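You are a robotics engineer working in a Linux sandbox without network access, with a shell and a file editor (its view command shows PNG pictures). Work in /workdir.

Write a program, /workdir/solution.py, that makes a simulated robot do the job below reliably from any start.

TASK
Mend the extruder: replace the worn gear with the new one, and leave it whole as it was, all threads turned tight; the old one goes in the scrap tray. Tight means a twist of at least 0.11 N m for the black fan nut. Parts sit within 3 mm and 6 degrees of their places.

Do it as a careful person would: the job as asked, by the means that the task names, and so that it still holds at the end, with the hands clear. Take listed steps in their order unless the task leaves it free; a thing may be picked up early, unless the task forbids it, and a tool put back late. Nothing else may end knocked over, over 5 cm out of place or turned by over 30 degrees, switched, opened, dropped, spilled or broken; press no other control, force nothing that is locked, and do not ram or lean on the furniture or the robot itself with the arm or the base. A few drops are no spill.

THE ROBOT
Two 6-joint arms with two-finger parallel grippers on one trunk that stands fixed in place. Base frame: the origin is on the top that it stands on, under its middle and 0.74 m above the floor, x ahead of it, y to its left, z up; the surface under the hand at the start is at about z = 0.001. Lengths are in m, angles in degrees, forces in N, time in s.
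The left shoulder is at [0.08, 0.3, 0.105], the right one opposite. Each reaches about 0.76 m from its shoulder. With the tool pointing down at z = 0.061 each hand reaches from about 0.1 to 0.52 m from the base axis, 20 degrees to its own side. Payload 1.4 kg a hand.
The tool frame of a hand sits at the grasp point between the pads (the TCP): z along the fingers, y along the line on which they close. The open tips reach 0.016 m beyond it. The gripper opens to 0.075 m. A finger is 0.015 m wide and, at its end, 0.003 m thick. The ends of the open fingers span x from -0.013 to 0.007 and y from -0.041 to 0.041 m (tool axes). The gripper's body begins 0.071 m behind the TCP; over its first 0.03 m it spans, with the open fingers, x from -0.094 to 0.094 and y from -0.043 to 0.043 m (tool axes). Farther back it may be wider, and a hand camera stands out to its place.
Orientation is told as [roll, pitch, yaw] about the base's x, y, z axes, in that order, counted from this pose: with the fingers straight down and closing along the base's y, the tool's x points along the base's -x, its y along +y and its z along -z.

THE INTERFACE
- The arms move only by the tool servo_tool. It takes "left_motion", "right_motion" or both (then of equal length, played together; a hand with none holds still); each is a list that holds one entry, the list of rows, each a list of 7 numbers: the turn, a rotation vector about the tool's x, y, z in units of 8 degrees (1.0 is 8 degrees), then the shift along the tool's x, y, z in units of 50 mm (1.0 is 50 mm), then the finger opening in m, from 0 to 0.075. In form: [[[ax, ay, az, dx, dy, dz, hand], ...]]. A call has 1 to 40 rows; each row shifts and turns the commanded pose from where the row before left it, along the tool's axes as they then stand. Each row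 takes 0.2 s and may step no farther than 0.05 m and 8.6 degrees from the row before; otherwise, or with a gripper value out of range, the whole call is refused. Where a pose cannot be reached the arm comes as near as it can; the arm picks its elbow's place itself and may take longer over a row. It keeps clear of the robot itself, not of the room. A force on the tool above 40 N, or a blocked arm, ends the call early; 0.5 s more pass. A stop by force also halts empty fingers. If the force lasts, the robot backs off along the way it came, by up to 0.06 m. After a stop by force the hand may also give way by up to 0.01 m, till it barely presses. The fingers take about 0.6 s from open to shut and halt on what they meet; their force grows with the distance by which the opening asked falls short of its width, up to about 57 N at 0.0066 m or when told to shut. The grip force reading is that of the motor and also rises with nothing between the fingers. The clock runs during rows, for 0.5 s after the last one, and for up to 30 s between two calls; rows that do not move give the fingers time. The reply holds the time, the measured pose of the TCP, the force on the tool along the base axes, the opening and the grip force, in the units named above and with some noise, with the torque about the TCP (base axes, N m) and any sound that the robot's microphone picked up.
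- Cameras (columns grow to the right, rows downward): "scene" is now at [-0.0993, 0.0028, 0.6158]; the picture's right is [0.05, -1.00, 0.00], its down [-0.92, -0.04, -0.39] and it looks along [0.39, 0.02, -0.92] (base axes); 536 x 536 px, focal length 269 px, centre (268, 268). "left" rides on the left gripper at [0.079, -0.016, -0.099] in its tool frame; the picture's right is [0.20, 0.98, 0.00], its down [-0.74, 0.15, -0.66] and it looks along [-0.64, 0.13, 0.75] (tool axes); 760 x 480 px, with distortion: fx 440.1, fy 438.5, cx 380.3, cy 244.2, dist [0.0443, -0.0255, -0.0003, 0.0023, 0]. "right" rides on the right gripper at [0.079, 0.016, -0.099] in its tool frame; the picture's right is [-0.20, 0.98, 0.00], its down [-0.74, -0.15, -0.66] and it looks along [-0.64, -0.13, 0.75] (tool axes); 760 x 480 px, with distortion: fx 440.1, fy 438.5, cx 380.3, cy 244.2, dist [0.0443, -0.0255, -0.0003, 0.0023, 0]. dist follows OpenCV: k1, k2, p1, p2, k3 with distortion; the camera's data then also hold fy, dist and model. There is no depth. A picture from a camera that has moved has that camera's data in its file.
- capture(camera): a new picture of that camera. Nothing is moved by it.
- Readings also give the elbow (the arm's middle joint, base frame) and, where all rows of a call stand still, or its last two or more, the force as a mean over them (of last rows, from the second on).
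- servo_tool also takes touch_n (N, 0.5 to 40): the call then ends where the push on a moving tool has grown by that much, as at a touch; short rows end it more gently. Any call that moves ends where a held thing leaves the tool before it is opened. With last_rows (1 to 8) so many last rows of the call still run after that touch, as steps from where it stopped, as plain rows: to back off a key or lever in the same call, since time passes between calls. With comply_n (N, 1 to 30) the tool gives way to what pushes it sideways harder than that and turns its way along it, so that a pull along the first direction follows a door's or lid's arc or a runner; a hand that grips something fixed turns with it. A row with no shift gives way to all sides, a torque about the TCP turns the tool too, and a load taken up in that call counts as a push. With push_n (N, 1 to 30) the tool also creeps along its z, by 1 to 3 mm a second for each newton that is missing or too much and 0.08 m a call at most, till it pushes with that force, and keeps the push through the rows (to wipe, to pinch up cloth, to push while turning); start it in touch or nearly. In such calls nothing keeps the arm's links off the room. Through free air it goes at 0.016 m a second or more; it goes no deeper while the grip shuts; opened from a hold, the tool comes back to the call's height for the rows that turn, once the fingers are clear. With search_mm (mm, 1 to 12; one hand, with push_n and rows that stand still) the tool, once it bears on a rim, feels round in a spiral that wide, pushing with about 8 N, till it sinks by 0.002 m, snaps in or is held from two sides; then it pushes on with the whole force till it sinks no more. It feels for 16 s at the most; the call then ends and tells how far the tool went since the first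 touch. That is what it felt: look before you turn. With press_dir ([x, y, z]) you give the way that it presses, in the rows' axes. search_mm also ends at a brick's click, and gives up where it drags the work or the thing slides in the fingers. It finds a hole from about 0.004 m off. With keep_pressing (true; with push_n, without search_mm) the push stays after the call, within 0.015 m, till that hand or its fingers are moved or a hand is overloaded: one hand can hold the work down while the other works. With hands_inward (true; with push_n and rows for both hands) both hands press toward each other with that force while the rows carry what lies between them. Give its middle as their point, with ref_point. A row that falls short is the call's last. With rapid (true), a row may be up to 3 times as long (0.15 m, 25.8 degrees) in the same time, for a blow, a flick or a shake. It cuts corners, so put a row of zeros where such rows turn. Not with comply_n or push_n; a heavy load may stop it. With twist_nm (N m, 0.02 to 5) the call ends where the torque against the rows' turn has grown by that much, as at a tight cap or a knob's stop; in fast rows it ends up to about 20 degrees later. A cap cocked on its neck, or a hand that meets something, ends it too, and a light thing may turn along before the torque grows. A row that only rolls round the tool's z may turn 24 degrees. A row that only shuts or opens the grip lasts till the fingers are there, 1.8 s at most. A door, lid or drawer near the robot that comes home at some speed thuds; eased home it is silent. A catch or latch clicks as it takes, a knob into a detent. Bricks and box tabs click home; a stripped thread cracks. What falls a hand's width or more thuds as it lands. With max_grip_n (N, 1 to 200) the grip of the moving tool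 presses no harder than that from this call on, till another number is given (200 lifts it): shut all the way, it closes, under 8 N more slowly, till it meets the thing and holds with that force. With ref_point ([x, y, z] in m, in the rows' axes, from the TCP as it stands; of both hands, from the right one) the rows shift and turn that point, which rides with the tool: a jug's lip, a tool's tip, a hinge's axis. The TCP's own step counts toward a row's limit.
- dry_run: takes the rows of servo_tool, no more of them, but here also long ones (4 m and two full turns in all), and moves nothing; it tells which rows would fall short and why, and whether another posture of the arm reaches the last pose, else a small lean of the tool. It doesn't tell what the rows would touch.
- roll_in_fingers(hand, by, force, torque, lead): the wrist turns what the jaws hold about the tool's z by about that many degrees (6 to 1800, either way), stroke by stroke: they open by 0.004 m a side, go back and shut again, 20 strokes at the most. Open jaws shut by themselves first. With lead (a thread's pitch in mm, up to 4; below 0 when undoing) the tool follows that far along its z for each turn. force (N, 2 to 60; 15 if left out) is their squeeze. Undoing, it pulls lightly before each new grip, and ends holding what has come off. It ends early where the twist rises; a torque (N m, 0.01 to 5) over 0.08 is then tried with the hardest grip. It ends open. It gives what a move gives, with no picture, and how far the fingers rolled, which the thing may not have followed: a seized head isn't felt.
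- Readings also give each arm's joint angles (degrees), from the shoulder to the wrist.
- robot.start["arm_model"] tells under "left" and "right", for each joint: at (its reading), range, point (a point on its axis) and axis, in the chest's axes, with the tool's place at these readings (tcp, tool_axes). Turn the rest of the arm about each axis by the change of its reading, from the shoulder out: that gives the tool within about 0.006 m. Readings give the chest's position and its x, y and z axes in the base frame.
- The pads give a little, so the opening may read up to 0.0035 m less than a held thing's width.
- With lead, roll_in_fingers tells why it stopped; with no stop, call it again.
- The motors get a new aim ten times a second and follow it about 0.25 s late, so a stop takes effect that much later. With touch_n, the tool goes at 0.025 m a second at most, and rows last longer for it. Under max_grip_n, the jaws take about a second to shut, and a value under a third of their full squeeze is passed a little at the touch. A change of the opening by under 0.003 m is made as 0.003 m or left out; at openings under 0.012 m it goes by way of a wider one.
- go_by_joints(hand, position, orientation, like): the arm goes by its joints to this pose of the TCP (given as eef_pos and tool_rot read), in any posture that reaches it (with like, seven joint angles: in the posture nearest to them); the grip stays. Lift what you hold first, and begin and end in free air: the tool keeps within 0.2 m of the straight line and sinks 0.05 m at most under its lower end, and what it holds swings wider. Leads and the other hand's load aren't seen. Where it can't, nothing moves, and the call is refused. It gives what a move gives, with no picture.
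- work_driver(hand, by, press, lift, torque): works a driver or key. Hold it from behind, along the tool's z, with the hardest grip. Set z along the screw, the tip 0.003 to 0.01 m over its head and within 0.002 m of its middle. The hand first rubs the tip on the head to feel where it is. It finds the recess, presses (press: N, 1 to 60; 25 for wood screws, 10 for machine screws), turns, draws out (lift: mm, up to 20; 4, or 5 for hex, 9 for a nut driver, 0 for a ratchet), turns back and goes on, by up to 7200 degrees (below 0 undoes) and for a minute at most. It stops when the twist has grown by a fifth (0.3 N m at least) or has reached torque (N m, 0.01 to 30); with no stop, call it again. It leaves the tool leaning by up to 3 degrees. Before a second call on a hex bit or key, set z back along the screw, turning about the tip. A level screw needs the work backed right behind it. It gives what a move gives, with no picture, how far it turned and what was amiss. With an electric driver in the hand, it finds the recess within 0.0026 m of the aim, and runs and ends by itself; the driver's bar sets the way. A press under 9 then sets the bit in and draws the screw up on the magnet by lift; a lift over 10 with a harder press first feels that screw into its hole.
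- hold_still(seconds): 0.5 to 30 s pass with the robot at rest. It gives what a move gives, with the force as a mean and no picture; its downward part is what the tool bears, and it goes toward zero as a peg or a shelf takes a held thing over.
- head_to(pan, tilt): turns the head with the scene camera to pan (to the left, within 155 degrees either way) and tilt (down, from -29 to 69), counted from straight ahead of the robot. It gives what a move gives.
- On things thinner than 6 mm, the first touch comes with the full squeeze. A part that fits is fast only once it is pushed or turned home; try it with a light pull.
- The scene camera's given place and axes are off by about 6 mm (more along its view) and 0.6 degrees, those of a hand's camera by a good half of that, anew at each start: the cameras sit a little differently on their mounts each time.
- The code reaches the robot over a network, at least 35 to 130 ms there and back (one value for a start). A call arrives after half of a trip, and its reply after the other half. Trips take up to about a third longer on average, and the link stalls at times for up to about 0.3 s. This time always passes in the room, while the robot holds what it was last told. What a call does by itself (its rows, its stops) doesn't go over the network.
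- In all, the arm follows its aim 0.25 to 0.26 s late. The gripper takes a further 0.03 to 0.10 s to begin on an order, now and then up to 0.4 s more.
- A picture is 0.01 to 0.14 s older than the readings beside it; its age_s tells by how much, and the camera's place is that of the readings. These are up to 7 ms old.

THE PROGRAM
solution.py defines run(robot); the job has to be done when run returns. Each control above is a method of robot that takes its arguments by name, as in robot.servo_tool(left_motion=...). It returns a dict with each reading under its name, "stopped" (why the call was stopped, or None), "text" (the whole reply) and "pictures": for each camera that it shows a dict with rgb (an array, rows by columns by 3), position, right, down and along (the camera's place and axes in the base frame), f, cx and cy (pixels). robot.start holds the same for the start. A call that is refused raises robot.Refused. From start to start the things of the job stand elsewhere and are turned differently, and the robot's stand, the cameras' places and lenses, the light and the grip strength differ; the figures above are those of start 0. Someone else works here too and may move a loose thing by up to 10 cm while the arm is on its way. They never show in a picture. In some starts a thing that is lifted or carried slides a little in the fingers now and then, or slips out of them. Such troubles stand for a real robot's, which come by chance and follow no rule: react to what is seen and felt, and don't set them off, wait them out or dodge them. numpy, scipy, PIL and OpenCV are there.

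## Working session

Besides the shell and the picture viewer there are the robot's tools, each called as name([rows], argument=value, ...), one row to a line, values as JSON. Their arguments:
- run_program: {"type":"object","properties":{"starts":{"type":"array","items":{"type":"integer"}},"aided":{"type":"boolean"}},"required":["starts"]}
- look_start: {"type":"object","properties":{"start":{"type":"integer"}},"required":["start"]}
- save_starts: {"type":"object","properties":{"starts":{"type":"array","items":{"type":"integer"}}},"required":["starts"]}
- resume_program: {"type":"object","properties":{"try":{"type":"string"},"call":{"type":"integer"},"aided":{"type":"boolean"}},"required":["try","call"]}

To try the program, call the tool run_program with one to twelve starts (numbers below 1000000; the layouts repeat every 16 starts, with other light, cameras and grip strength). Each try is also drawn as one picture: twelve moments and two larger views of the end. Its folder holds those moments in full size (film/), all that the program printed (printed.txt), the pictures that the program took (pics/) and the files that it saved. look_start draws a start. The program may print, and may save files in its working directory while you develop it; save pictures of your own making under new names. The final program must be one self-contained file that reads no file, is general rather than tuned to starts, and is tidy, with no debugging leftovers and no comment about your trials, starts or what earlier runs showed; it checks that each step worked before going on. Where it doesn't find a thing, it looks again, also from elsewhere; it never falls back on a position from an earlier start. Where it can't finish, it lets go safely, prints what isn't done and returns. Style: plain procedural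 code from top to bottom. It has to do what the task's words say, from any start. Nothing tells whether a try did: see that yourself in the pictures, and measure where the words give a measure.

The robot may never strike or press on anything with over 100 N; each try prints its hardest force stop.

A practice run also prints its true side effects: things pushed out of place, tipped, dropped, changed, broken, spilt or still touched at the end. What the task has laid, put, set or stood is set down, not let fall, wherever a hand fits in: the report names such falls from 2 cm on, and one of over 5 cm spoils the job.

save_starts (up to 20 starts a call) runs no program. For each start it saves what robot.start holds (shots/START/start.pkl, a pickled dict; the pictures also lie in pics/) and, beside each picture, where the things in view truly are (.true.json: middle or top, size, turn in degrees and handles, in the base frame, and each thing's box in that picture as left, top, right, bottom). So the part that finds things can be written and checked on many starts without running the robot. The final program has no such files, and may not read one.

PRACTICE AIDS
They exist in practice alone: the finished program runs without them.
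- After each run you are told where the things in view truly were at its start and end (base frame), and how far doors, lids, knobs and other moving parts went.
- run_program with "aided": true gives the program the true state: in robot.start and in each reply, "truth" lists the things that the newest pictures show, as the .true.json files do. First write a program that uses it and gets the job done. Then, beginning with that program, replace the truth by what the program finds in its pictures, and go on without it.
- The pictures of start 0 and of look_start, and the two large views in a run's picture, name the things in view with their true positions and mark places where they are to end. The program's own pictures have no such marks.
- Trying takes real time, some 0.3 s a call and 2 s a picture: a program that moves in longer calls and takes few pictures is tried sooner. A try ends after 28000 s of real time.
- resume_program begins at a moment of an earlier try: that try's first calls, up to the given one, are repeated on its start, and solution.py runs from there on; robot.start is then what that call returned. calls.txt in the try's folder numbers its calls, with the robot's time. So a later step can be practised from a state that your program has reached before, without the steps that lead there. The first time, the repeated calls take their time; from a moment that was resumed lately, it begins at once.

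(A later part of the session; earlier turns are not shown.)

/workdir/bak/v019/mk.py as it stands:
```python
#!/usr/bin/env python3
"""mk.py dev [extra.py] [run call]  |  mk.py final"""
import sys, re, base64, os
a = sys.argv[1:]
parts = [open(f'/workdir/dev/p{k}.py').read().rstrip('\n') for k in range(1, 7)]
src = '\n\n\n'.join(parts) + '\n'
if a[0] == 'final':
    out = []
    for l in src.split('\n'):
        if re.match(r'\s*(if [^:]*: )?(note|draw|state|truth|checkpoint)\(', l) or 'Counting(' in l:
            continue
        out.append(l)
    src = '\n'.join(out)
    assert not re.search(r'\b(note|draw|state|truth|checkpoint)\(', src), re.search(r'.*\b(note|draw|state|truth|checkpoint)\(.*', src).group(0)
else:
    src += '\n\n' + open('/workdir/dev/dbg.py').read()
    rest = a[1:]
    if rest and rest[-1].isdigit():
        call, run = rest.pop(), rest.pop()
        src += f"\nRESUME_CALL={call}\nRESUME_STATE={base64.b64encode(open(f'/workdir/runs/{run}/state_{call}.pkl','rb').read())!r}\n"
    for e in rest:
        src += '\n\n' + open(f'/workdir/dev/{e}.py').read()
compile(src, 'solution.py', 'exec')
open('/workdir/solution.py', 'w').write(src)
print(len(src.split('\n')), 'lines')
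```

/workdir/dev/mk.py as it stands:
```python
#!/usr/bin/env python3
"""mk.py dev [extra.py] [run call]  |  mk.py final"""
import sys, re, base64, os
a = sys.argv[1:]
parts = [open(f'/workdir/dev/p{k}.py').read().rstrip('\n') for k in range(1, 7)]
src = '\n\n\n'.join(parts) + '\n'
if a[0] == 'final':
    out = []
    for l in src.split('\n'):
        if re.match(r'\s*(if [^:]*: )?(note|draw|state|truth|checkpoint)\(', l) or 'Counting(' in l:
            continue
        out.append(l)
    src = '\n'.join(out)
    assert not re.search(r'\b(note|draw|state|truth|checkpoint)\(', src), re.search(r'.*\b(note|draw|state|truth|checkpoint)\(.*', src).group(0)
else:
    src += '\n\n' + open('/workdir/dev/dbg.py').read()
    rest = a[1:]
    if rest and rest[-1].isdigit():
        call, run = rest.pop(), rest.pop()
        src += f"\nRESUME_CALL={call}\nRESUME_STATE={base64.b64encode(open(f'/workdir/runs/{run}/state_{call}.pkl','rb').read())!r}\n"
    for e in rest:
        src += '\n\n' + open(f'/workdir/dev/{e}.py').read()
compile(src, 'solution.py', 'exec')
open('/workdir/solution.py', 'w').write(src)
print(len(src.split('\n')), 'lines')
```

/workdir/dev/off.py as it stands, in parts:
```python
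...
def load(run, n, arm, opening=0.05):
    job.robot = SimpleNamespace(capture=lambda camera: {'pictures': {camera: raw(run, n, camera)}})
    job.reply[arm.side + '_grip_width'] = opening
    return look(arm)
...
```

View /workdir/pics/inside0.png

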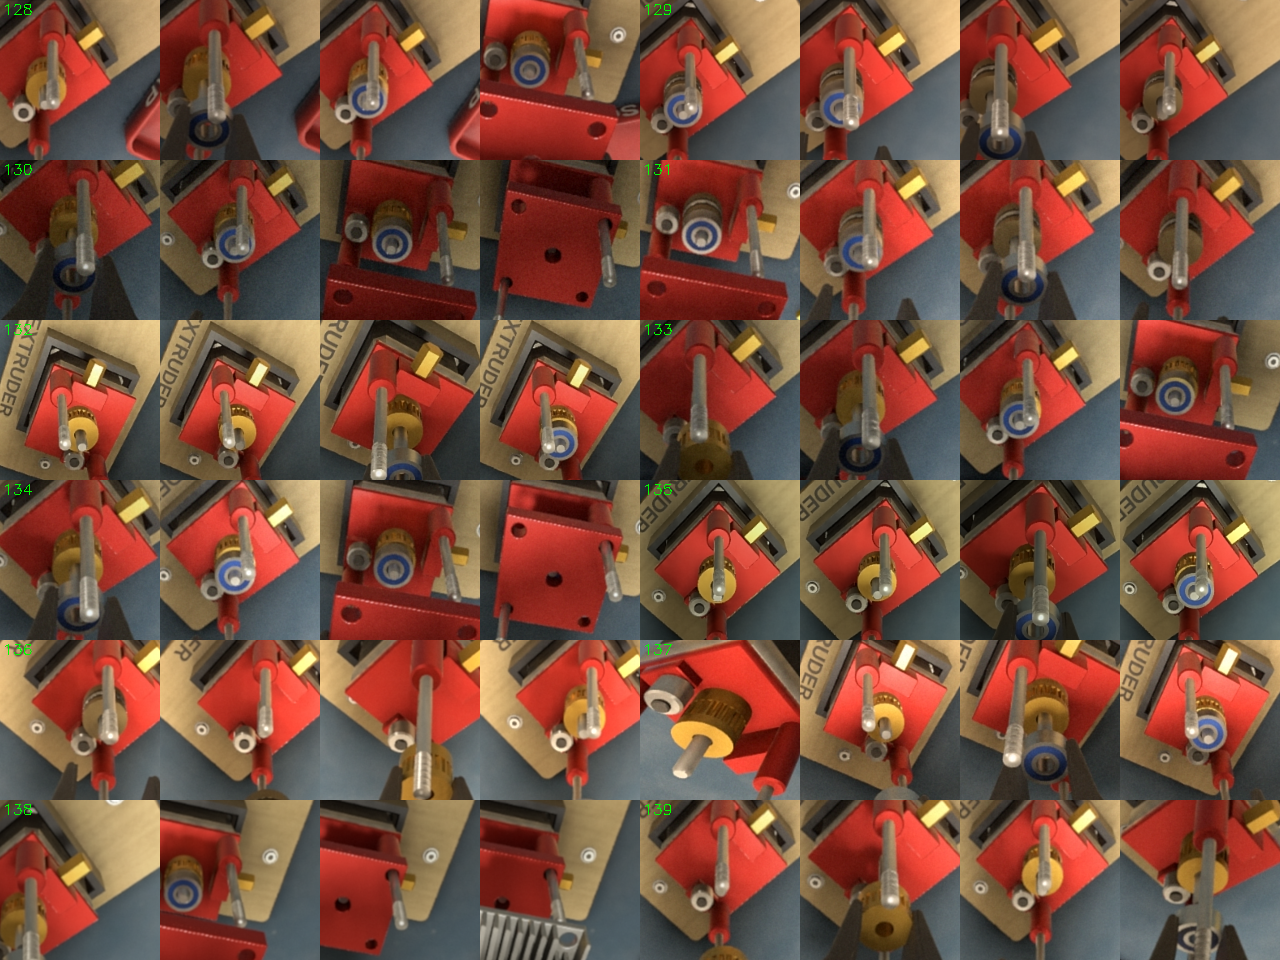

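```bash
cd /workdir/dev; cat > inside2.py <<'EOF'
import sys, glob, json, os, cv2, numpy as np
E={0:(.255,.018),5:(.255,.018),8:(.255,.068),3:(.305,.018),12:(.305,.018),4:(.305,-.032),9:(.305,-.032),6:(.305,.118),15:(.305,.118),7:(.305,.168)}
rows=[]
for s in map(int,sys.argv[2:]):
    run=f'/workdir/runs/{sys.argv[1]}_start{s}'; e=np.r_[E.get(s%16,(.305,.068)),.072]
    fs=sorted((f for f in glob.glob(run+'/pics/*.png') if 'scene' not in f and '/000_' not in f), key=lambda f:int(os.path.basename(f).split('_')[0]))
    near=[]
    for f in fs:
        p=json.load(open(f[:-4]+'.json')); d=e-p['position']; z=d@p['along']
        if z<.05 or z>.25: continue
        u,v=int(p['cx']+p['f']*(d@p['right'])/z), int(p['cy']+p['f']*(d@p['down'])/z)
        if not(200<u<560 and 80<v<380): continue
        near.append(cv2.resize(cv2.imread(f)[v-70:v+70,u-70:u+70],(105,105),interpolation=cv2.INTER_AREA))
    ims=[i.copy() for i in near[-23:-11]]
    cv2.putText(ims[0],str(s),(2,14),0,.5,(0,255,0),1)
    rows.append(np.hstack(ims))
cv2.imwrite(f'/workdir/pics/inside0.png',np.vstack(rows))
EOF
python3 inside2.py 019 129 131 136 139; cd ..; python3 dev/mk.py dev e14 e15 e17
```

```text
2143 lines
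```

View /workdir/pics/inside0.png

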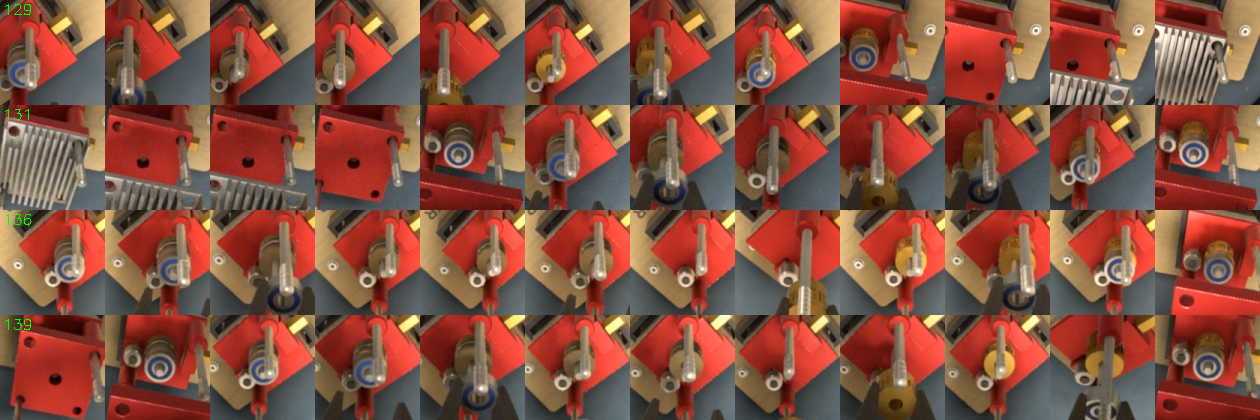

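run_program(starts=[140,141,142,143,144,145,146,147,148,149,150,151], aided=true)

```text
start 140: the program ran to its end; ended at 1538 s after 850 calls; force stops 0; side effects: none; picture: runs/020_start140/film.png
truly, at the start (base frame, m): fan guard middle [0.305, 0.018, 0.11], turned -90.0 degrees; black fan nut middle [0.289, 0.034, 0.119], turned -90.0 degrees; scrap tray top [0.145, -0.097, 0.005], turned 56.0 degrees; stepper driver middle [0.37, -0.287, 0.014], turned -90.0 degrees; stepper driver middle [0.43, -0.287, 0.014], turned -90.0 degrees; stepper driver middle [0.37, -0.342, 0.014], turned -90.0 degrees; stepper driver middle [0.43, -0.342, 0.014], turned -90.0 degrees; plug-in relay middle [0.305, -0.288, 0.017], turned -90.0 degrees; plug-in relay middle [0.305, -0.343, 0.017], turned -90.0 degrees; leaflet middle [0.619, -0.502, 0.133], turned -90.0 degrees; display module middle [0.22, -0.517, 0.01], turned -90.0 degrees; leaflet middle [0.603, 0.057, 0.133], turned -90.0 degrees; folded teal t-shirt middle [0.215, 0.559, 0.031], turned -89.0 degrees; folded teal t-shirt middle [0.218, 0.563, 0.01], turned -91.0 degrees; scrap tray middle [0.145, -0.097, 0.012], turned 56.0 degrees; menu knob middle [0.22, -0.592, 0.01], turned -90.0 degrees
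truly, at the end (base frame, m): extruder cover middle [0.305, 0.018, 0.082], turned -90.0 degrees; heat sink middle [0.306, 0.018, 0.091], turned -90.0 degrees; cooling fan middle [0.305, 0.018, 0.102], turned -91.0 degrees; fan guard middle [0.304, 0.018, 0.11], turned -90.0 degrees; black fan nut middle [0.321, 0.001, 0.119], turned -24.0 degrees; black fan nut middle [0.289, 0.034, 0.119], turned -46.0 degrees; worn gear middle [0.145, -0.101, 0.012], turned -114.0 degrees; scrap tray top [0.145, -0.097, 0.005], turned 56.0 degrees; folded teal t-shirt middle [0.215, 0.559, 0.031], turned -89.0 degrees; folded teal t-shirt middle [0.218, 0.563, 0.01], turned -91.0 degrees; display module middle [0.22, -0.517, 0.01], turned -90.0 degrees; yellow fuse middle [0.28, -0.678, 0.017], turned -90.0 degrees; red fuse middle [0.235, -0.678, 0.017], turned -90.0 degrees; terminal block middle [0.335, -0.677, 0.018], turned -90.0 degrees; processor module middle [0.22, -0.427, 0.009], turned -90.0 degrees; terminal block middle [0.387, -0.677, 0.018], turned -90.0 degrees
the fan slipped out of the fingers; trying again
the cover is not where it was; trying again
The extruder is mended.

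start 141: the program ran to its end; ended at 3108 s after 1461 calls; force stops 0; side effects: none; picture: runs/020_start141/film.png
truly, at the start (base frame, m): new gear middle [0.261, -0.084, 0.009], turned 114.0 degrees; extruder cover middle [0.305, 0.067, 0.082], turned -90.0 degrees; heat sink middle [0.305, 0.068, 0.091], turned -90.0 degrees; cooling fan middle [0.305, 0.068, 0.102], turned -90.0 degrees; fan guard middle [0.305, 0.068, 0.11], turned -90.0 degrees; black fan nut middle [0.321, 0.051, 0.119], turned -90.0 degrees; black fan nut middle [0.289, 0.084, 0.119], turned -90.0 degrees; scrap tray top [0.396, 0.02, 0.006], turned 81.0 degrees; stepper driver middle [0.37, -0.292, 0.014], turned -90.0 degrees; stepper driver middle [0.43, -0.292, 0.014], turned -90.0 degrees; stepper driver middle [0.37, -0.237, 0.014], turned -90.0 degrees; stepper driver middle [0.43, -0.237, 0.014], turned -90.0 degrees; plug-in relay middle [0.305, -0.293, 0.017], turned -90.0 degrees; plug-in relay middle [0.305, -0.238, 0.017], turned -90.0 degrees; processor module middle [0.22, -0.377, 0.009], turned -90.0 degrees; leaflet middle [0.619, -0.452, 0.133], turned -90.0 degrees
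truly, at the end (base frame, m): extruder cover middle [0.305, 0.068, 0.082], turned -90.0 degrees; heat sink middle [0.306, 0.068, 0.091], turned -90.0 degrees; cooling fan middle [0.305, 0.068, 0.102], turned -90.0 degrees; fan guard middle [0.306, 0.068, 0.11], turned -90.0 degrees; black fan nut middle [0.321, 0.051, 0.119], turned 91.0 degrees; black fan nut middle [0.289, 0.083, 0.119], turned 102.0 degrees; worn gear middle [0.403, 0.02, 0.013], turned 15.0 degrees; scrap tray top [0.396, 0.02, 0.006], turned 81.0 degrees; folded teal t-shirt middle [0.215, 0.609, 0.031], turned -89.0 degrees; yellow fuse middle [0.28, -0.628, 0.017], turned -90.0 degrees; red fuse middle [0.235, -0.628, 0.017], turned -90.0 degrees; terminal block middle [0.335, -0.627, 0.018], turned -90.0 degrees; folded teal t-shirt middle [0.218, 0.613, 0.01], turned -91.0 degrees; display module middle [0.22, -0.467, 0.01], turned -90.0 degrees; terminal block middle [0.387, -0.627, 0.018], turned -90.0 degrees; terminal block middle [0.439, -0.627, 0.018], turned -90.0 degrees
the fan guard slipped out of the fingers; trying again
the bearing slipped out of the fingers; trying again
the fingers cannot get at the new gear; trying again
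the fingers cannot get at the new gear; trying again
the fingers cannot get at the new gear; trying again
the fingers cannot get at the new gear; trying again
the fingers cannot get at the new gear; trying again
the fingers cannot get at the new gear; trying again
the fingers cannot get at the new gear; trying again
the fingers cannot get at the new gear; trying again
the fingers cannot get at the new gear; trying again
the fingers cannot get at the new gear; trying again
the fingers cannot get at the new gear; trying again
the fingers cannot get at the new gear; trying again
the new gear is not where it was; trying again
the new gear slipped out of the fingers; trying again
something is in the way of the bearing; trying again
the far nut slipped out of the fingers; trying again
the near nut slipped out of the fingers; trying again
The extruder is mended.

start 142: the program ran to its end; ended at 3443 s after 1151 calls; force stops 0; side effects: none; picture: runs/020_start142/film.png
truly, at the start (base frame, m): new gear middle [0.451, 0.111, 0.009], turned 78.0 degrees; extruder cover middle [0.305, 0.067, 0.082], turned -90.0 degrees; heat sink middle [0.305, 0.068, 0.091], turned -90.0 degrees; cooling fan middle [0.305, 0.068, 0.102], turned -90.0 degrees; fan guard middle [0.305, 0.068, 0.11], turned -90.0 degrees; black fan nut middle [0.321, 0.051, 0.119], turned -90.0 degrees; black fan nut middle [0.289, 0.084, 0.119], turned -90.0 degrees; scrap tray top [0.291, -0.081, 0.006], turned 135.0 degrees; stepper driver middle [0.37, -0.292, 0.014], turned -90.0 degrees; stepper driver middle [0.43, -0.292, 0.014], turned -90.0 degrees; stepper driver middle [0.37, -0.237, 0.014], turned -90.0 degrees; stepper driver middle [0.43, -0.237, 0.014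], turned -90.0 degrees; plug-in relay middle [0.305, -0.293, 0.017], turned -90.0 degrees; plug-in relay middle [0.305, -0.238, 0.017], turned -90.0 degrees; processor module middle [0.22, -0.377, 0.009], turned -90.0 degrees; leaflet middle [0.619, -0.452, 0.133], turned -90.0 degrees
truly, at the end (base frame, m): extruder cover middle [0.305, 0.068, 0.082], turned -90.0 degrees; heat sink middle [0.408, 0.153, 0.018], turned -113.0 degrees; cooling fan middle [0.405, 0.154, 0.007], turned -113.0 degrees; fan guard middle [0.296, 0.196, 0.005], turned -115.0 degrees; black fan nut middle [0.392, 0.201, 0.008], turned -14.0 degrees; black fan nut middle [0.312, 0.113, 0.017], turned 12.0 degrees; worn gear middle [0.293, -0.087, 0.013], turned -45.0 degrees; scrap tray top [0.291, -0.081, 0.006], turned 135.0 degrees; folded teal t-shirt middle [0.215, 0.609, 0.031], turned -89.0 degrees; yellow fuse middle [0.28, -0.628, 0.017], turned -90.0 degrees; terminal block middle [0.335, -0.627, 0.018], turned -90.0 degrees; red fuse middle [0.235, -0.628, 0.017], turned -90.0 degrees; folded teal t-shirt middle [0.218, 0.613, 0.01], turned -91.0 degrees; display module middle [0.22, -0.467, 0.01], turned -90.0 degrees; terminal block middle [0.387, -0.627, 0.018], turned -90.0 degrees; terminal block middle [0.439, -0.627, 0.018], turned -90.0 degrees
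the near nut slipped out of the fingers; trying again
the worn gear clings to the bearing; trying again
the new gear slipped out of the fingers; trying again
the new gear is not where it was; trying again
the bearing slipped out of the fingers; trying again
the heat sink slipped out of the fingers; trying again
the heat sink is not where it was; trying again
the fingers cannot get at the heat sink; trying again
the heat sink is not where it was; trying again
the fingers cannot get at the heat sink; trying again
the heat sink is not where it was; trying again
the heat sink is not where it was; trying again
the fingers cannot get at the heat sink; trying again
Stopped: dev time limit. Not done: heat sink to seat, fan to seat, fan guard to seat, far nut to seat, near nut to seat.

start 143: the program ran to its end; ended at 1805 s after 990 calls; force stops 0; side effects: none; picture: runs/020_start143/film.png
truly, at the start (base frame, m): new gear middle [0.119, -0.039, 0.007], turned 115.0 degrees; extruder cover middle [0.305, 0.117, 0.082], turned -90.0 degrees; heat sink middle [0.305, 0.118, 0.091], turned -90.0 degrees; cooling fan middle [0.305, 0.118, 0.102], turned -90.0 degrees; fan guard middle [0.305, 0.118, 0.11], turned -90.0 degrees; black fan nut middle [0.321, 0.101, 0.119], turned -90.0 degrees; black fan nut middle [0.289, 0.134, 0.119], turned -90.0 degrees; scrap tray top [0.31, -0.048, 0.006], turned 70.0 degrees; stepper driver middle [0.37, -0.242, 0.014], turned -90.0 degrees; stepper driver middle [0.43, -0.242, 0.014], turned -90.0 degrees; plug-in relay middle [0.305, -0.243, 0.017], turned -90.0 degrees; stepper driver middle [0.37, -0.187, 0.014], turned -90.0 degrees; stepper driver middle [0.43, -0.187, 0.014], turned -90.0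 degrees; plug-in relay middle [0.305, -0.188, 0.017], turned -90.0 degrees; processor module middle [0.22, -0.327, 0.009], turned -90.0 degrees; leaflet middle [0.619, -0.402, 0.133], turned -90.0 degrees
truly, at the end (base frame, m): extruder cover middle [0.304, 0.117, 0.082], turned -90.0 degrees; heat sink middle [0.305, 0.117, 0.091], turned -90.0 degrees; cooling fan middle [0.306, 0.118, 0.102], turned -90.0 degrees; fan guard middle [0.305, 0.118, 0.11], turned -90.0 degrees; black fan nut middle [0.321, 0.101, 0.119], turned 146.0 degrees; black fan nut middle [0.289, 0.133, 0.119], turned -19.0 degrees; worn gear middle [0.312, -0.053, 0.013], turned -54.0 degrees; scrap tray top [0.31, -0.048, 0.006], turned 70.0 degrees; yellow fuse middle [0.28, -0.578, 0.017], turned -90.0 degrees; red fuse middle [0.235, -0.578, 0.017], turned -90.0 degrees; terminal block middle [0.335, -0.577, 0.018], turned -90.0 degrees; folded teal t-shirt middle [0.215, 0.659, 0.031], turned -89.0 degrees; terminal block middle [0.387, -0.577, 0.018], turned -90.0 degrees; folded teal t-shirt middle [0.218, 0.663, 0.01], turned -91.0 degrees; display module middle [0.22, -0.417, 0.01], turned -90.0 degrees; terminal block middle [0.439, -0.577, 0.018], turned -90.0 degrees
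the near nut slipped out of the fingers; trying again
the far nut slipped out of the fingers; trying again
something is in the way of the fan; trying again
the bearing slipped out of the fingers; trying again
the new gear slipped out of the fingers; trying again
the far nut is not where it was; trying again
the far nut is not where it was; trying again
the fingers missed the near nut; trying again
The extruder is mended.

start 144: the program ran to its end; ended at 1922 s after 1022 calls; force stops 0; side effects: none; picture: runs/020_start144/film.png
truly, at the start (base frame, m): new gear middle [0.196, -0.163, 0.009], turned 155.0 degrees; cooling fan middle [0.255, 0.018, 0.102], turned -90.0 degrees; fan guard middle [0.255, 0.018, 0.11], turned -90.0 degrees; black fan nut middle [0.271, 0.001, 0.119], turned -90.0 degrees; black fan nut middle [0.239, 0.034, 0.119], turned -90.0 degrees; scrap tray top [0.345, 0.084, 0.006], turned -65.0 degrees; stepper driver middle [0.38, -0.287, 0.014], turned -90.0 degrees; stepper driver middle [0.38, -0.342, 0.014], turned -90.0 degrees; stepper driver middle [0.32, -0.287, 0.014], turned -90.0 degrees; stepper driver middle [0.32, -0.342, 0.014], turned -90.0 degrees; plug-in relay middle [0.255, -0.288, 0.017], turned -90.0 degrees; plug-in relay middle [0.255, -0.343, 0.017], turned -90.0 degrees; scrap tray middle [0.345, 0.084, 0.013], turned -65.0 degrees; leaflet middle [0.569, -0.502, 0.133], turned -90.0 degrees; leaflet middle [0.566, -0.017, 0.133], turned -90.0 degrees; display module middle [0.17, -0.517, 0.01], turned -90.0 degrees
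truly, at the end (base frame, m): extruder cover middle [0.255, 0.017, 0.082], turned -90.0 degrees; heat sink middle [0.254, 0.018, 0.091], turned -90.0 degrees; cooling fan middle [0.255, 0.017, 0.102], turned -90.0 degrees; fan guard middle [0.254, 0.018, 0.11], turned -90.0 degrees; black fan nut middle [0.271, 0.002, 0.119], turned -23.0 degrees; black fan nut middle [0.239, 0.034, 0.119], turned 77.0 degrees; worn gear middle [0.353, 0.08, 0.013], turned -70.0 degrees; scrap tray top [0.345, 0.083, 0.006], turned -65.0 degrees; folded teal t-shirt middle [0.165, 0.559, 0.031], turned -89.0 degrees; terminal block middle [0.285, -0.677, 0.018], turned -90.0 degrees; folded teal t-shirt middle [0.168, 0.563, 0.01], turned -91.0 degrees; terminal block middle [0.337, -0.677, 0.018], turned -90.0 degrees; yellow fuse middle [0.23, -0.678, 0.017], turned -90.0 degrees; menu knob middle [0.17, -0.592, 0.01], turned -90.0 degrees; terminal block middle [0.389, -0.677, 0.018], turned -90.0 degrees; red fuse middle [0.185, -0.678, 0.017], turned -90.0 degrees
the near nut slipped out of the fingers; trying again
the cover slipped out of the fingers; trying again
the fingers cannot get at the cover; trying again
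the fingers cannot get at the cover; trying again
the fingers cannot get at the cover; trying again
the fingers cannot get at the cover; trying again
the fingers cannot get at the cover; trying again
the fingers cannot get at the cover; trying again
the bearing slipped out of the fingers; trying again
the fan slipped out of the fingers; trying again
The extruder is mended.

start 145: the program ran to its end; ended at 2208 s after 1187 calls; force stops 0; side effects: none; picture: runs/020_start145/film.png
truly, at the start (base frame, m): new gear middle [0.177, 0.092, 0.008], turned 1.0 degrees; extruder cover middle [0.305, 0.067, 0.082], turned -90.0 degrees; heat sink middle [0.305, 0.068, 0.091], turned -90.0 degrees; cooling fan middle [0.305, 0.068, 0.102], turned -90.0 degrees; fan guard middle [0.305, 0.068, 0.11], turned -90.0 degrees; black fan nut middle [0.321, 0.051, 0.119], turned -90.0 degrees; black fan nut middle [0.289, 0.084, 0.119], turned -90.0 degrees; scrap tray top [0.206, -0.101, 0.006], turned -64.0 degrees; stepper driver middle [0.37, -0.292, 0.014], turned -90.0 degrees; stepper driver middle [0.43, -0.292, 0.014], turned -90.0 degrees; stepper driver middle [0.37, -0.237, 0.014], turned -90.0 degrees; stepper driver middle [0.43, -0.237, 0.014], turned -90.0 degrees; plug-in relay middle [0.305, -0.293, 0.017], turned -90.0 degrees; plug-in relay middle [0.305, -0.238, 0.017], turned -90.0 degrees; processor module middle [0.22, -0.377, 0.009], turned -90.0 degrees; leaflet middle [0.619, -0.452, 0.133], turned -90.0 degrees
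truly, at the end (base frame, m): extruder cover middle [0.305, 0.067, 0.082], turned -90.0 degrees; heat sink middle [0.304, 0.068, 0.091], turned -90.0 degrees; cooling fan middle [0.305, 0.067, 0.102], turned -90.0 degrees; fan guard middle [0.305, 0.067, 0.11], turned -90.0 degrees; black fan nut middle [0.321, 0.051, 0.119], turned 178.0 degrees; black fan nut middle [0.289, 0.084, 0.119], turned 27.0 degrees; worn gear middle [0.208, -0.106, 0.013], turned -104.0 degrees; scrap tray top [0.206, -0.101, 0.006], turned -64.0 degrees; folded teal t-shirt middle [0.215, 0.609, 0.031], turned -89.0 degrees; folded teal t-shirt middle [0.218, 0.613, 0.01], turned -91.0 degrees; yellow fuse middle [0.28, -0.628, 0.017], turned -90.0 degrees; red fuse middle [0.235, -0.628, 0.017], turned -90.0 degrees; terminal block middle [0.335, -0.627, 0.018], turned -90.0 degrees; display module middle [0.22, -0.467, 0.01], turned -90.0 degrees; terminal block middle [0.387, -0.627, 0.018], turned -90.0 degrees; terminal block middle [0.439, -0.627, 0.018], turned -90.0 degrees
the near nut slipped out of the fingers; trying again
the far nut slipped out of the fingers; trying again
the heat sink slipped out of the fingers; trying again
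the cover slipped out of the fingers; trying again
the new gear is not where it was; trying again
the bearing slipped out of the fingers; trying again
the fingers missed the bearing; trying again
the cover slipped out of the fingers; trying again
the near nut is not where it was; trying again
the near nut looks different each time; trying again
The extruder is mended.

start 146: the program ran to its end; ended at 2125 s after 1124 calls; force stops 0; side effects: none; picture: runs/020_start146/film.png
truly, at the start (base frame, m): extruder cover middle [0.305, 0.067, 0.082], turned -90.0 degrees; cooling fan middle [0.305, 0.068, 0.102], turned -90.0 degrees; fan guard middle [0.305, 0.068, 0.11], turned -90.0 degrees; black fan nut middle [0.321, 0.051, 0.119], turned -90.0 degrees; black fan nut middle [0.289, 0.084, 0.119], turned -90.0 degrees; scrap tray top [0.27, -0.112, 0.006], turned 112.0 degrees; stepper driver middle [0.37, -0.292, 0.014], turned -90.0 degrees; stepper driver middle [0.43, -0.292, 0.014], turned -90.0 degrees; stepper driver middle [0.37, -0.237, 0.014], turned -90.0 degrees; stepper driver middle [0.43, -0.237, 0.014], turned -90.0 degrees; plug-in relay middle [0.305, -0.293, 0.017], turned -90.0 degrees; plug-in relay middle [0.305, -0.238, 0.017], turned -90.0 degrees; processor module middle [0.22, -0.377, 0.009], turned -90.0 degrees; scrap tray middle [0.27, -0.112, 0.013], turned 112.0 degrees; leaflet middle [0.619, -0.452, 0.133], turned -90.0 degrees; menu knob middle [0.22, -0.542, 0.01], turned -90.0 degrees
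truly, at the end (base frame, m): extruder cover middle [0.306, 0.067, 0.082], turned -90.0 degrees; heat sink middle [0.306, 0.068, 0.091], turned -90.0 degrees; cooling fan middle [0.305, 0.068, 0.102], turned -90.0 degrees; fan guard middle [0.304, 0.068, 0.11], turned -90.0 degrees; black fan nut middle [0.321, 0.051, 0.119], turned -18.0 degrees; black fan nut middle [0.289, 0.083, 0.119], turned 95.0 degrees; worn gear middle [0.275, -0.12, 0.013], turned 7.0 degrees; scrap tray top [0.27, -0.112, 0.006], turned 112.0 degrees; folded teal t-shirt middle [0.215, 0.609, 0.031], turned -89.0 degrees; yellow fuse middle [0.28, -0.628, 0.017], turned -90.0 degrees; red fuse middle [0.235, -0.628, 0.017], turned -90.0 degrees; folded teal t-shirt middle [0.218, 0.613, 0.01], turned -91.0 degrees; terminal block middle [0.335, -0.627, 0.018], turned -90.0 degrees; display module middle [0.22, -0.467, 0.01], turned -90.0 degrees; terminal block middle [0.387, -0.627, 0.018], turned -90.0 degrees; terminal block middle [0.439, -0.627, 0.018], turned -90.0 degrees
the far nut slipped out of the fingers; trying again
the fan slipped out of the fingers; trying again
the heat sink slipped out of the fingers; trying again
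the new gear slipped out of the fingers; trying again
the fan guard slipped out of the fingers; trying again
the fan guard is not where it was; trying again
The extruder is mended.

start 147: the program ran to its end; ended at 1745 s after 924 calls; force stops 0; side effects: none; picture: runs/020_start147/film.png
truly, at the start (base frame, m): new gear middle [0.174, -0.02, 0.007], turned -177.0 degrees; cooling fan middle [0.305, 0.018, 0.102], turned -90.0 degrees; fan guard middle [0.305, 0.018, 0.11], turned -90.0 degrees; black fan nut middle [0.289, 0.034, 0.119], turned -90.0 degrees; scrap tray top [0.282, -0.174, 0.006], turned 96.0 degrees; stepper driver middle [0.37, -0.287, 0.014], turned -90.0 degrees; stepper driver middle [0.43, -0.287, 0.014], turned -90.0 degrees; stepper driver middle [0.37, -0.342, 0.014], turned -90.0 degrees; stepper driver middle [0.43, -0.342, 0.014], turned -90.0 degrees; plug-in relay middle [0.305, -0.288, 0.017], turned -90.0 degrees; plug-in relay middle [0.305, -0.343, 0.017], turned -90.0 degrees; scrap tray middle [0.282, -0.174, 0.013], turned 96.0 degrees; leaflet middle [0.619, -0.502, 0.133], turned -90.0 degrees; display module middle [0.22, -0.517, 0.01], turned -90.0 degrees; leaflet middle [0.593, 0.038, 0.133], turned -91.0 degrees; folded teal t-shirt middle [0.215, 0.559, 0.031], turned -89.0 degrees
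truly, at the end (base frame, m): extruder cover middle [0.306, 0.018, 0.082], turned -90.0 degrees; heat sink middle [0.306, 0.018, 0.091], turned -90.0 degrees; cooling fan middle [0.305, 0.018, 0.102], turned -90.0 degrees; fan guard middle [0.305, 0.018, 0.11], turned -90.0 degrees; black fan nut middle [0.321, 0.001, 0.119], turned 67.0 degrees; black fan nut middle [0.289, 0.034, 0.119], turned -40.0 degrees; worn gear middle [0.287, -0.162, 0.013], turned -88.0 degrees; scrap tray top [0.282, -0.174, 0.006], turned 96.0 degrees; folded teal t-shirt middle [0.215, 0.559, 0.031], turned -89.0 degrees; folded teal t-shirt middle [0.218, 0.563, 0.01], turned -91.0 degrees; menu knob middle [0.22, -0.592, 0.01], turned -90.0 degrees; yellow fuse middle [0.28, -0.678, 0.017], turned -90.0 degrees; red fuse middle [0.235, -0.678, 0.017], turned -90.0 degrees; terminal block middle [0.335, -0.677, 0.018], turned -90.0 degrees; processor module middle [0.22, -0.427, 0.009], turned -90.0 degrees; terminal block middle [0.387, -0.677, 0.018], turned -90.0 degrees
the far nut slipped out of the fingers; trying again
the far nut slipped out of the fingers; trying again
the fan guard slipped out of the fingers; trying again
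The extruder is mended.

start 148: the program ran to its end; ended at 2459 s after 1216 calls; force stops 1, the hardest at 41 N; side effects: none; picture: runs/020_start148/film.png
truly, at the start (base frame, m): new gear middle [0.239, -0.055, 0.009], turned -92.0 degrees; extruder cover middle [0.305, -0.033, 0.082], turned -90.0 degrees; heat sink middle [0.305, -0.032, 0.091], turned -90.0 degrees; cooling fan middle [0.305, -0.032, 0.102], turned -90.0 degrees; fan guard middle [0.305, -0.032, 0.11], turned -90.0 degrees; black fan nut middle [0.321, -0.049, 0.119], turned -90.0 degrees; black fan nut middle [0.289, -0.016, 0.119], turned -90.0 degrees; scrap tray top [0.349, -0.234, 0.006], turned 90.0 degrees; stepper driver middle [0.37, -0.337, 0.014], turned -90.0 degrees; stepper driver middle [0.43, -0.337, 0.014], turned -90.0 degrees; scrap tray middle [0.349, -0.234, 0.013], turned 90.0 degrees; plug-in relay middle [0.305, -0.338, 0.017], turned -90.0 degrees; stepper driver middle [0.37, -0.392, 0.014], turned -90.0 degrees; stepper driver middle [0.43, -0.392, 0.014], turned -90.0 degrees; plug-in relay middle [0.305, -0.393, 0.017], turned -90.0 degrees; processor module middle [0.22, -0.477, 0.009], turned -90.0 degrees
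truly, at the end (base frame, m): new gear middle [0.305, -0.032, 0.062], turned -30.0 degrees; extruder cover middle [0.305, -0.033, 0.082], turned -90.0 degrees; heat sink middle [0.306, -0.033, 0.091], turned -90.0 degrees; cooling fan middle [0.305, -0.033, 0.102], turned -90.0 degrees; fan guard middle [0.305, -0.032, 0.11], turned -90.0 degrees; black fan nut middle [0.321, -0.049, 0.119], turned 148.0 degrees; black fan nut middle [0.289, -0.016, 0.119], turned 127.0 degrees; worn gear middle [0.349, -0.236, 0.013], turned -21.0 degrees; scrap tray top [0.349, -0.234, 0.006], turned 90.0 degrees; folded teal t-shirt middle [0.215, 0.509, 0.031], turned -89.0 degrees; folded teal t-shirt middle [0.218, 0.513, 0.01], turned -91.0 degrees; menu knob middle [0.22, -0.642, 0.01], turned -90.0 degrees; processor module middle [0.22, -0.477, 0.009], turned -90.0 degrees; yellow fuse middle [0.28, -0.728, 0.017], turned -90.0 degrees; red fuse middle [0.235, -0.728, 0.017], turned -90.0 degrees; terminal block middle [0.335, -0.727, 0.018], turned -90.0 degrees
the near nut slipped out of the fingers; trying again
the far nut slipped out of the fingers; trying again
the worn gear slipped out of the fingers; trying again
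the new gear slipped out of the fingers; trying again
the bearing slipped out of the fingers; trying again
something is in the way of the bearing; trying again
something is in the way of the bearing; trying again
something is in the way of the bearing; trying again
the far nut is not where it was; trying again
the far nut is not where it was; trying again
the far nut is not where it was; trying again
the fingers cannot get at the far nut; trying again
the far nut is not where it was; trying again
the fingers did not get round the far nut; trying again
The extruder is mended.

start 149: the program ran to its end; ended at 3424 s after 1498 calls; force stops 8, the hardest at 68 N; side effects: none; picture: runs/020_start149/film.png
truly, at the start (base frame, m): new gear middle [0.2, -0.077, 0.009], turned -43.0 degrees; cooling fan middle [0.255, 0.018, 0.102], turned -90.0 degrees; fan guard middle [0.255, 0.018, 0.11], turned -90.0 degrees; black fan nut middle [0.239, 0.034, 0.119], turned -90.0 degrees; scrap tray top [0.318, -0.103, 0.006], turned 55.0 degrees; stepper driver middle [0.38, -0.287, 0.014], turned -90.0 degrees; stepper driver middle [0.38, -0.342, 0.014], turned -90.0 degrees; stepper driver middle [0.32, -0.342, 0.014], turned -90.0 degrees; plug-in relay middle [0.255, -0.288, 0.017], turned -90.0 degrees; plug-in relay middle [0.255, -0.343, 0.017], turned -90.0 degrees; leaflet middle [0.549, 0.142, 0.133], turned -86.0 degrees; scrap tray middle [0.318, -0.103, 0.013], turned 55.0 degrees; leaflet middle [0.569, -0.502, 0.133], turned -90.0 degrees; display module middle [0.17, -0.517, 0.01], turned -90.0 degrees; folded teal t-shirt middle [0.165, 0.559, 0.031], turned -89.0 degrees; folded teal t-shirt middle [0.168, 0.563, 0.01],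 turned -91.0 degrees
truly, at the end (base frame, m): extruder cover middle [0.255, 0.018, 0.082], turned -90.0 degrees; heat sink middle [0.255, 0.017, 0.091], turned -90.0 degrees; cooling fan middle [0.255, 0.017, 0.102], turned -90.0 degrees; fan guard middle [0.256, 0.018, 0.11], turned -90.0 degrees; black fan nut middle [0.271, 0.001, 0.119], turned -120.0 degrees; black fan nut middle [0.239, 0.034, 0.119], turned -52.0 degrees; worn gear middle [0.321, -0.107, 0.013], turned 179.0 degrees; scrap tray top [0.318, -0.103, 0.006], turned 55.0 degrees; terminal block middle [0.285, -0.677, 0.018], turned -90.0 degrees; folded teal t-shirt middle [0.165, 0.559, 0.031], turned -89.0 degrees; yellow fuse middle [0.23, -0.678, 0.017], turned -90.0 degrees; menu knob middle [0.17, -0.592, 0.01], turned -90.0 degrees; display module middle [0.17, -0.517, 0.01], turned -90.0 degrees; terminal block middle [0.337, -0.677, 0.018], turned -90.0 degrees; folded teal t-shirt middle [0.168, 0.563, 0.01], turned -91.0 degrees; red fuse middle [0.185, -0.678, 0.017], turned -90.0 degrees
the far nut slipped out of the fingers; trying again
the bearing slipped out of the fingers; trying again
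the new gear slipped out of the fingers; trying again
the fingers did not get round the bearing; trying again
the fingers cannot get at the bearing; trying again
the fingers did not get round the bearing; trying again
the fingers cannot get at the bearing; trying again
the fingers did not get round the bearing; trying again
the fingers cannot get at the bearing; trying again
the hand did not get to where it should; trying again
the fingers cannot get at the bearing; trying again
the cover slipped out of the fingers; trying again
the cover is not where it was; trying again
the cover is not where it was; trying again
the hand did not get to where it should; trying again
the hand did not get to where it should; trying again
The extruder is mended.

start 150: the program ran to its end; ended at 3252 s after 1551 calls; force stops 0; side effects: none; picture: runs/020_start150/film.png
truly, at the start (base frame, m): new gear middle [0.231, 0.109, 0.009], turned 110.0 degrees; extruder cover middle [0.305, 0.117, 0.082], turned -90.0 degrees; heat sink middle [0.305, 0.118, 0.091], turned -90.0 degrees; cooling fan middle [0.305, 0.118, 0.102], turned -90.0 degrees; fan guard middle [0.305, 0.118, 0.11], turned -90.0 degrees; black fan nut middle [0.321, 0.101, 0.119], turned -90.0 degrees; black fan nut middle [0.289, 0.134, 0.119], turned -90.0 degrees; scrap tray top [0.222, -0.064, 0.006], turned 54.0 degrees; stepper driver middle [0.37, -0.242, 0.014], turned -90.0 degrees; stepper driver middle [0.43, -0.242, 0.014], turned -90.0 degrees; plug-in relay middle [0.305, -0.243, 0.017], turned -90.0 degrees; stepper driver middle [0.37, -0.187, 0.014], turned -90.0 degrees; stepper driver middle [0.43, -0.187, 0.014], turned -90.0 degrees; plug-in relay middle [0.305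, -0.188, 0.017], turned -90.0 degrees; processor module middle [0.22, -0.327, 0.009], turned -90.0 degrees; leaflet middle [0.619, -0.402, 0.133], turned -90.0 degrees
truly, at the end (base frame, m): extruder cover middle [0.305, 0.118, 0.082], turned -90.0 degrees; heat sink middle [0.304, 0.118, 0.091], turned 90.0 degrees; cooling fan middle [0.305, 0.118, 0.102], turned -90.0 degrees; fan guard middle [0.304, 0.117, 0.11], turned -90.0 degrees; black fan nut middle [0.321, 0.102, 0.119], turned -146.0 degrees; black fan nut middle [0.289, 0.134, 0.119], turned -25.0 degrees; worn gear middle [0.225, -0.068, 0.013], turned -88.0 degrees; scrap tray top [0.222, -0.064, 0.006], turned 54.0 degrees; yellow fuse middle [0.28, -0.578, 0.017], turned -90.0 degrees; terminal block middle [0.335, -0.577, 0.018], turned -90.0 degrees; folded teal t-shirt middle [0.215, 0.659, 0.031], turned -89.0 degrees; terminal block middle [0.387, -0.577, 0.018], turned -90.0 degrees; folded teal t-shirt middle [0.218, 0.663, 0.01], turned -91.0 degrees; terminal block middle [0.439, -0.577, 0.018], turned -90.0 degrees; display module middle [0.22, -0.417, 0.01], turned -90.0 degrees; processor module middle [0.22, -0.327, 0.009], turned -90.0 degrees
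the fan slipped out of the fingers; trying again
the heat sink slipped out of the fingers; trying again
the new gear slipped out of the fingers; trying again
the fingers did not get round the new gear; trying again
the new gear looks different each time; trying again
the new gear looks different each time; trying again
the fingers cannot get at the new gear; trying again
the fingers did not get round the new gear; trying again
the fingers cannot get at the new gear; trying again
the fingers did not get round the new gear; trying again
the new gear lies otherwise than it seemed; trying again
the fingers cannot get at the new gear; trying again
the heat sink is not where it was; trying again
the far nut slipped out of the fingers; trying again
something is in the way of the far nut; trying again
something is in the way of the far nut; trying again
something is in the way of the far nut; trying again
the near nut slipped out of the fingers; trying again
The extruder is mended.

start 151: the program ran to its end; ended at 2014 s after 1068 calls; force stops 0; side effects: none; picture: runs/020_start151/film.png
truly, at the start (base frame, m): new gear middle [0.142, 0.067, 0.007], turned -25.0 degrees; extruder cover middle [0.305, 0.167, 0.082], turned -90.0 degrees; heat sink middle [0.305, 0.168, 0.091], turned -90.0 degrees; cooling fan middle [0.305, 0.168, 0.102], turned -90.0 degrees; fan guard middle [0.305, 0.168, 0.11], turned -90.0 degrees; scrap tray top [0.211, -0.078, 0.006], turned 84.0 degrees; stepper driver middle [0.37, -0.192, 0.014], turned -90.0 degrees; stepper driver middle [0.43, -0.192, 0.014], turned -90.0 degrees; plug-in relay middle [0.305, -0.193, 0.017], turned -90.0 degrees; stepper driver middle [0.43, -0.137, 0.014], turned -90.0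 degrees; plug-in relay middle [0.305, -0.138, 0.017], turned -90.0 degrees; processor module middle [0.22, -0.277, 0.009], turned -90.0 degrees; leaflet middle [0.619, -0.352, 0.133], turned -90.0 degrees; display module middle [0.22, -0.367, 0.01], turned -90.0 degrees; leaflet middle [0.596, 0.176, 0.133], turned -92.0 degrees; terminal block middle [0.439, -0.527, 0.018], turned -90.0 degrees
truly, at the end (base frame, m): extruder cover middle [0.305, 0.168, 0.082], turned -90.0 degrees; heat sink middle [0.305, 0.168, 0.091], turned -90.0 degrees; cooling fan middle [0.305, 0.167, 0.102], turned -90.0 degrees; fan guard middle [0.305, 0.167, 0.11], turned -90.0 degrees; black fan nut middle [0.321, 0.151, 0.119], turned 94.0 degrees; black fan nut middle [0.289, 0.184, 0.119], turned -45.0 degrees; scrap tray top [0.211, -0.078, 0.006], turned 84.0 degrees; yellow fuse middle [0.28, -0.528, 0.017], turned -90.0 degrees; terminal block middle [0.335, -0.527, 0.018], turned -90.0 degrees; terminal block middle [0.387, -0.527, 0.018], turned -90.0 degrees; menu knob middle [0.22, -0.442, 0.01], turned -90.0 degrees; folded teal t-shirt middle [0.215, 0.709, 0.031], turned -89.0 degrees; terminal block middle [0.439, -0.527, 0.018], turned -90.0 degrees; folded teal t-shirt middle [0.218, 0.713, 0.01], turned -91.0 degrees; display module middle [0.22, -0.367, 0.01], turned -90.0 degrees; processor module middle [0.22, -0.277, 0.009], turned -90.0 degrees
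the fan guard slipped out of the fingers; trying again
the cover slipped out of the fingers; trying again
the bearing slipped out of the fingers; trying again
the new gear slipped out of the fingers; trying again
the fingers did not get round the bearing; trying again
the heat sink slipped out of the fingers; trying again
the far nut is not where it was; trying again
The extruder is mended.
```

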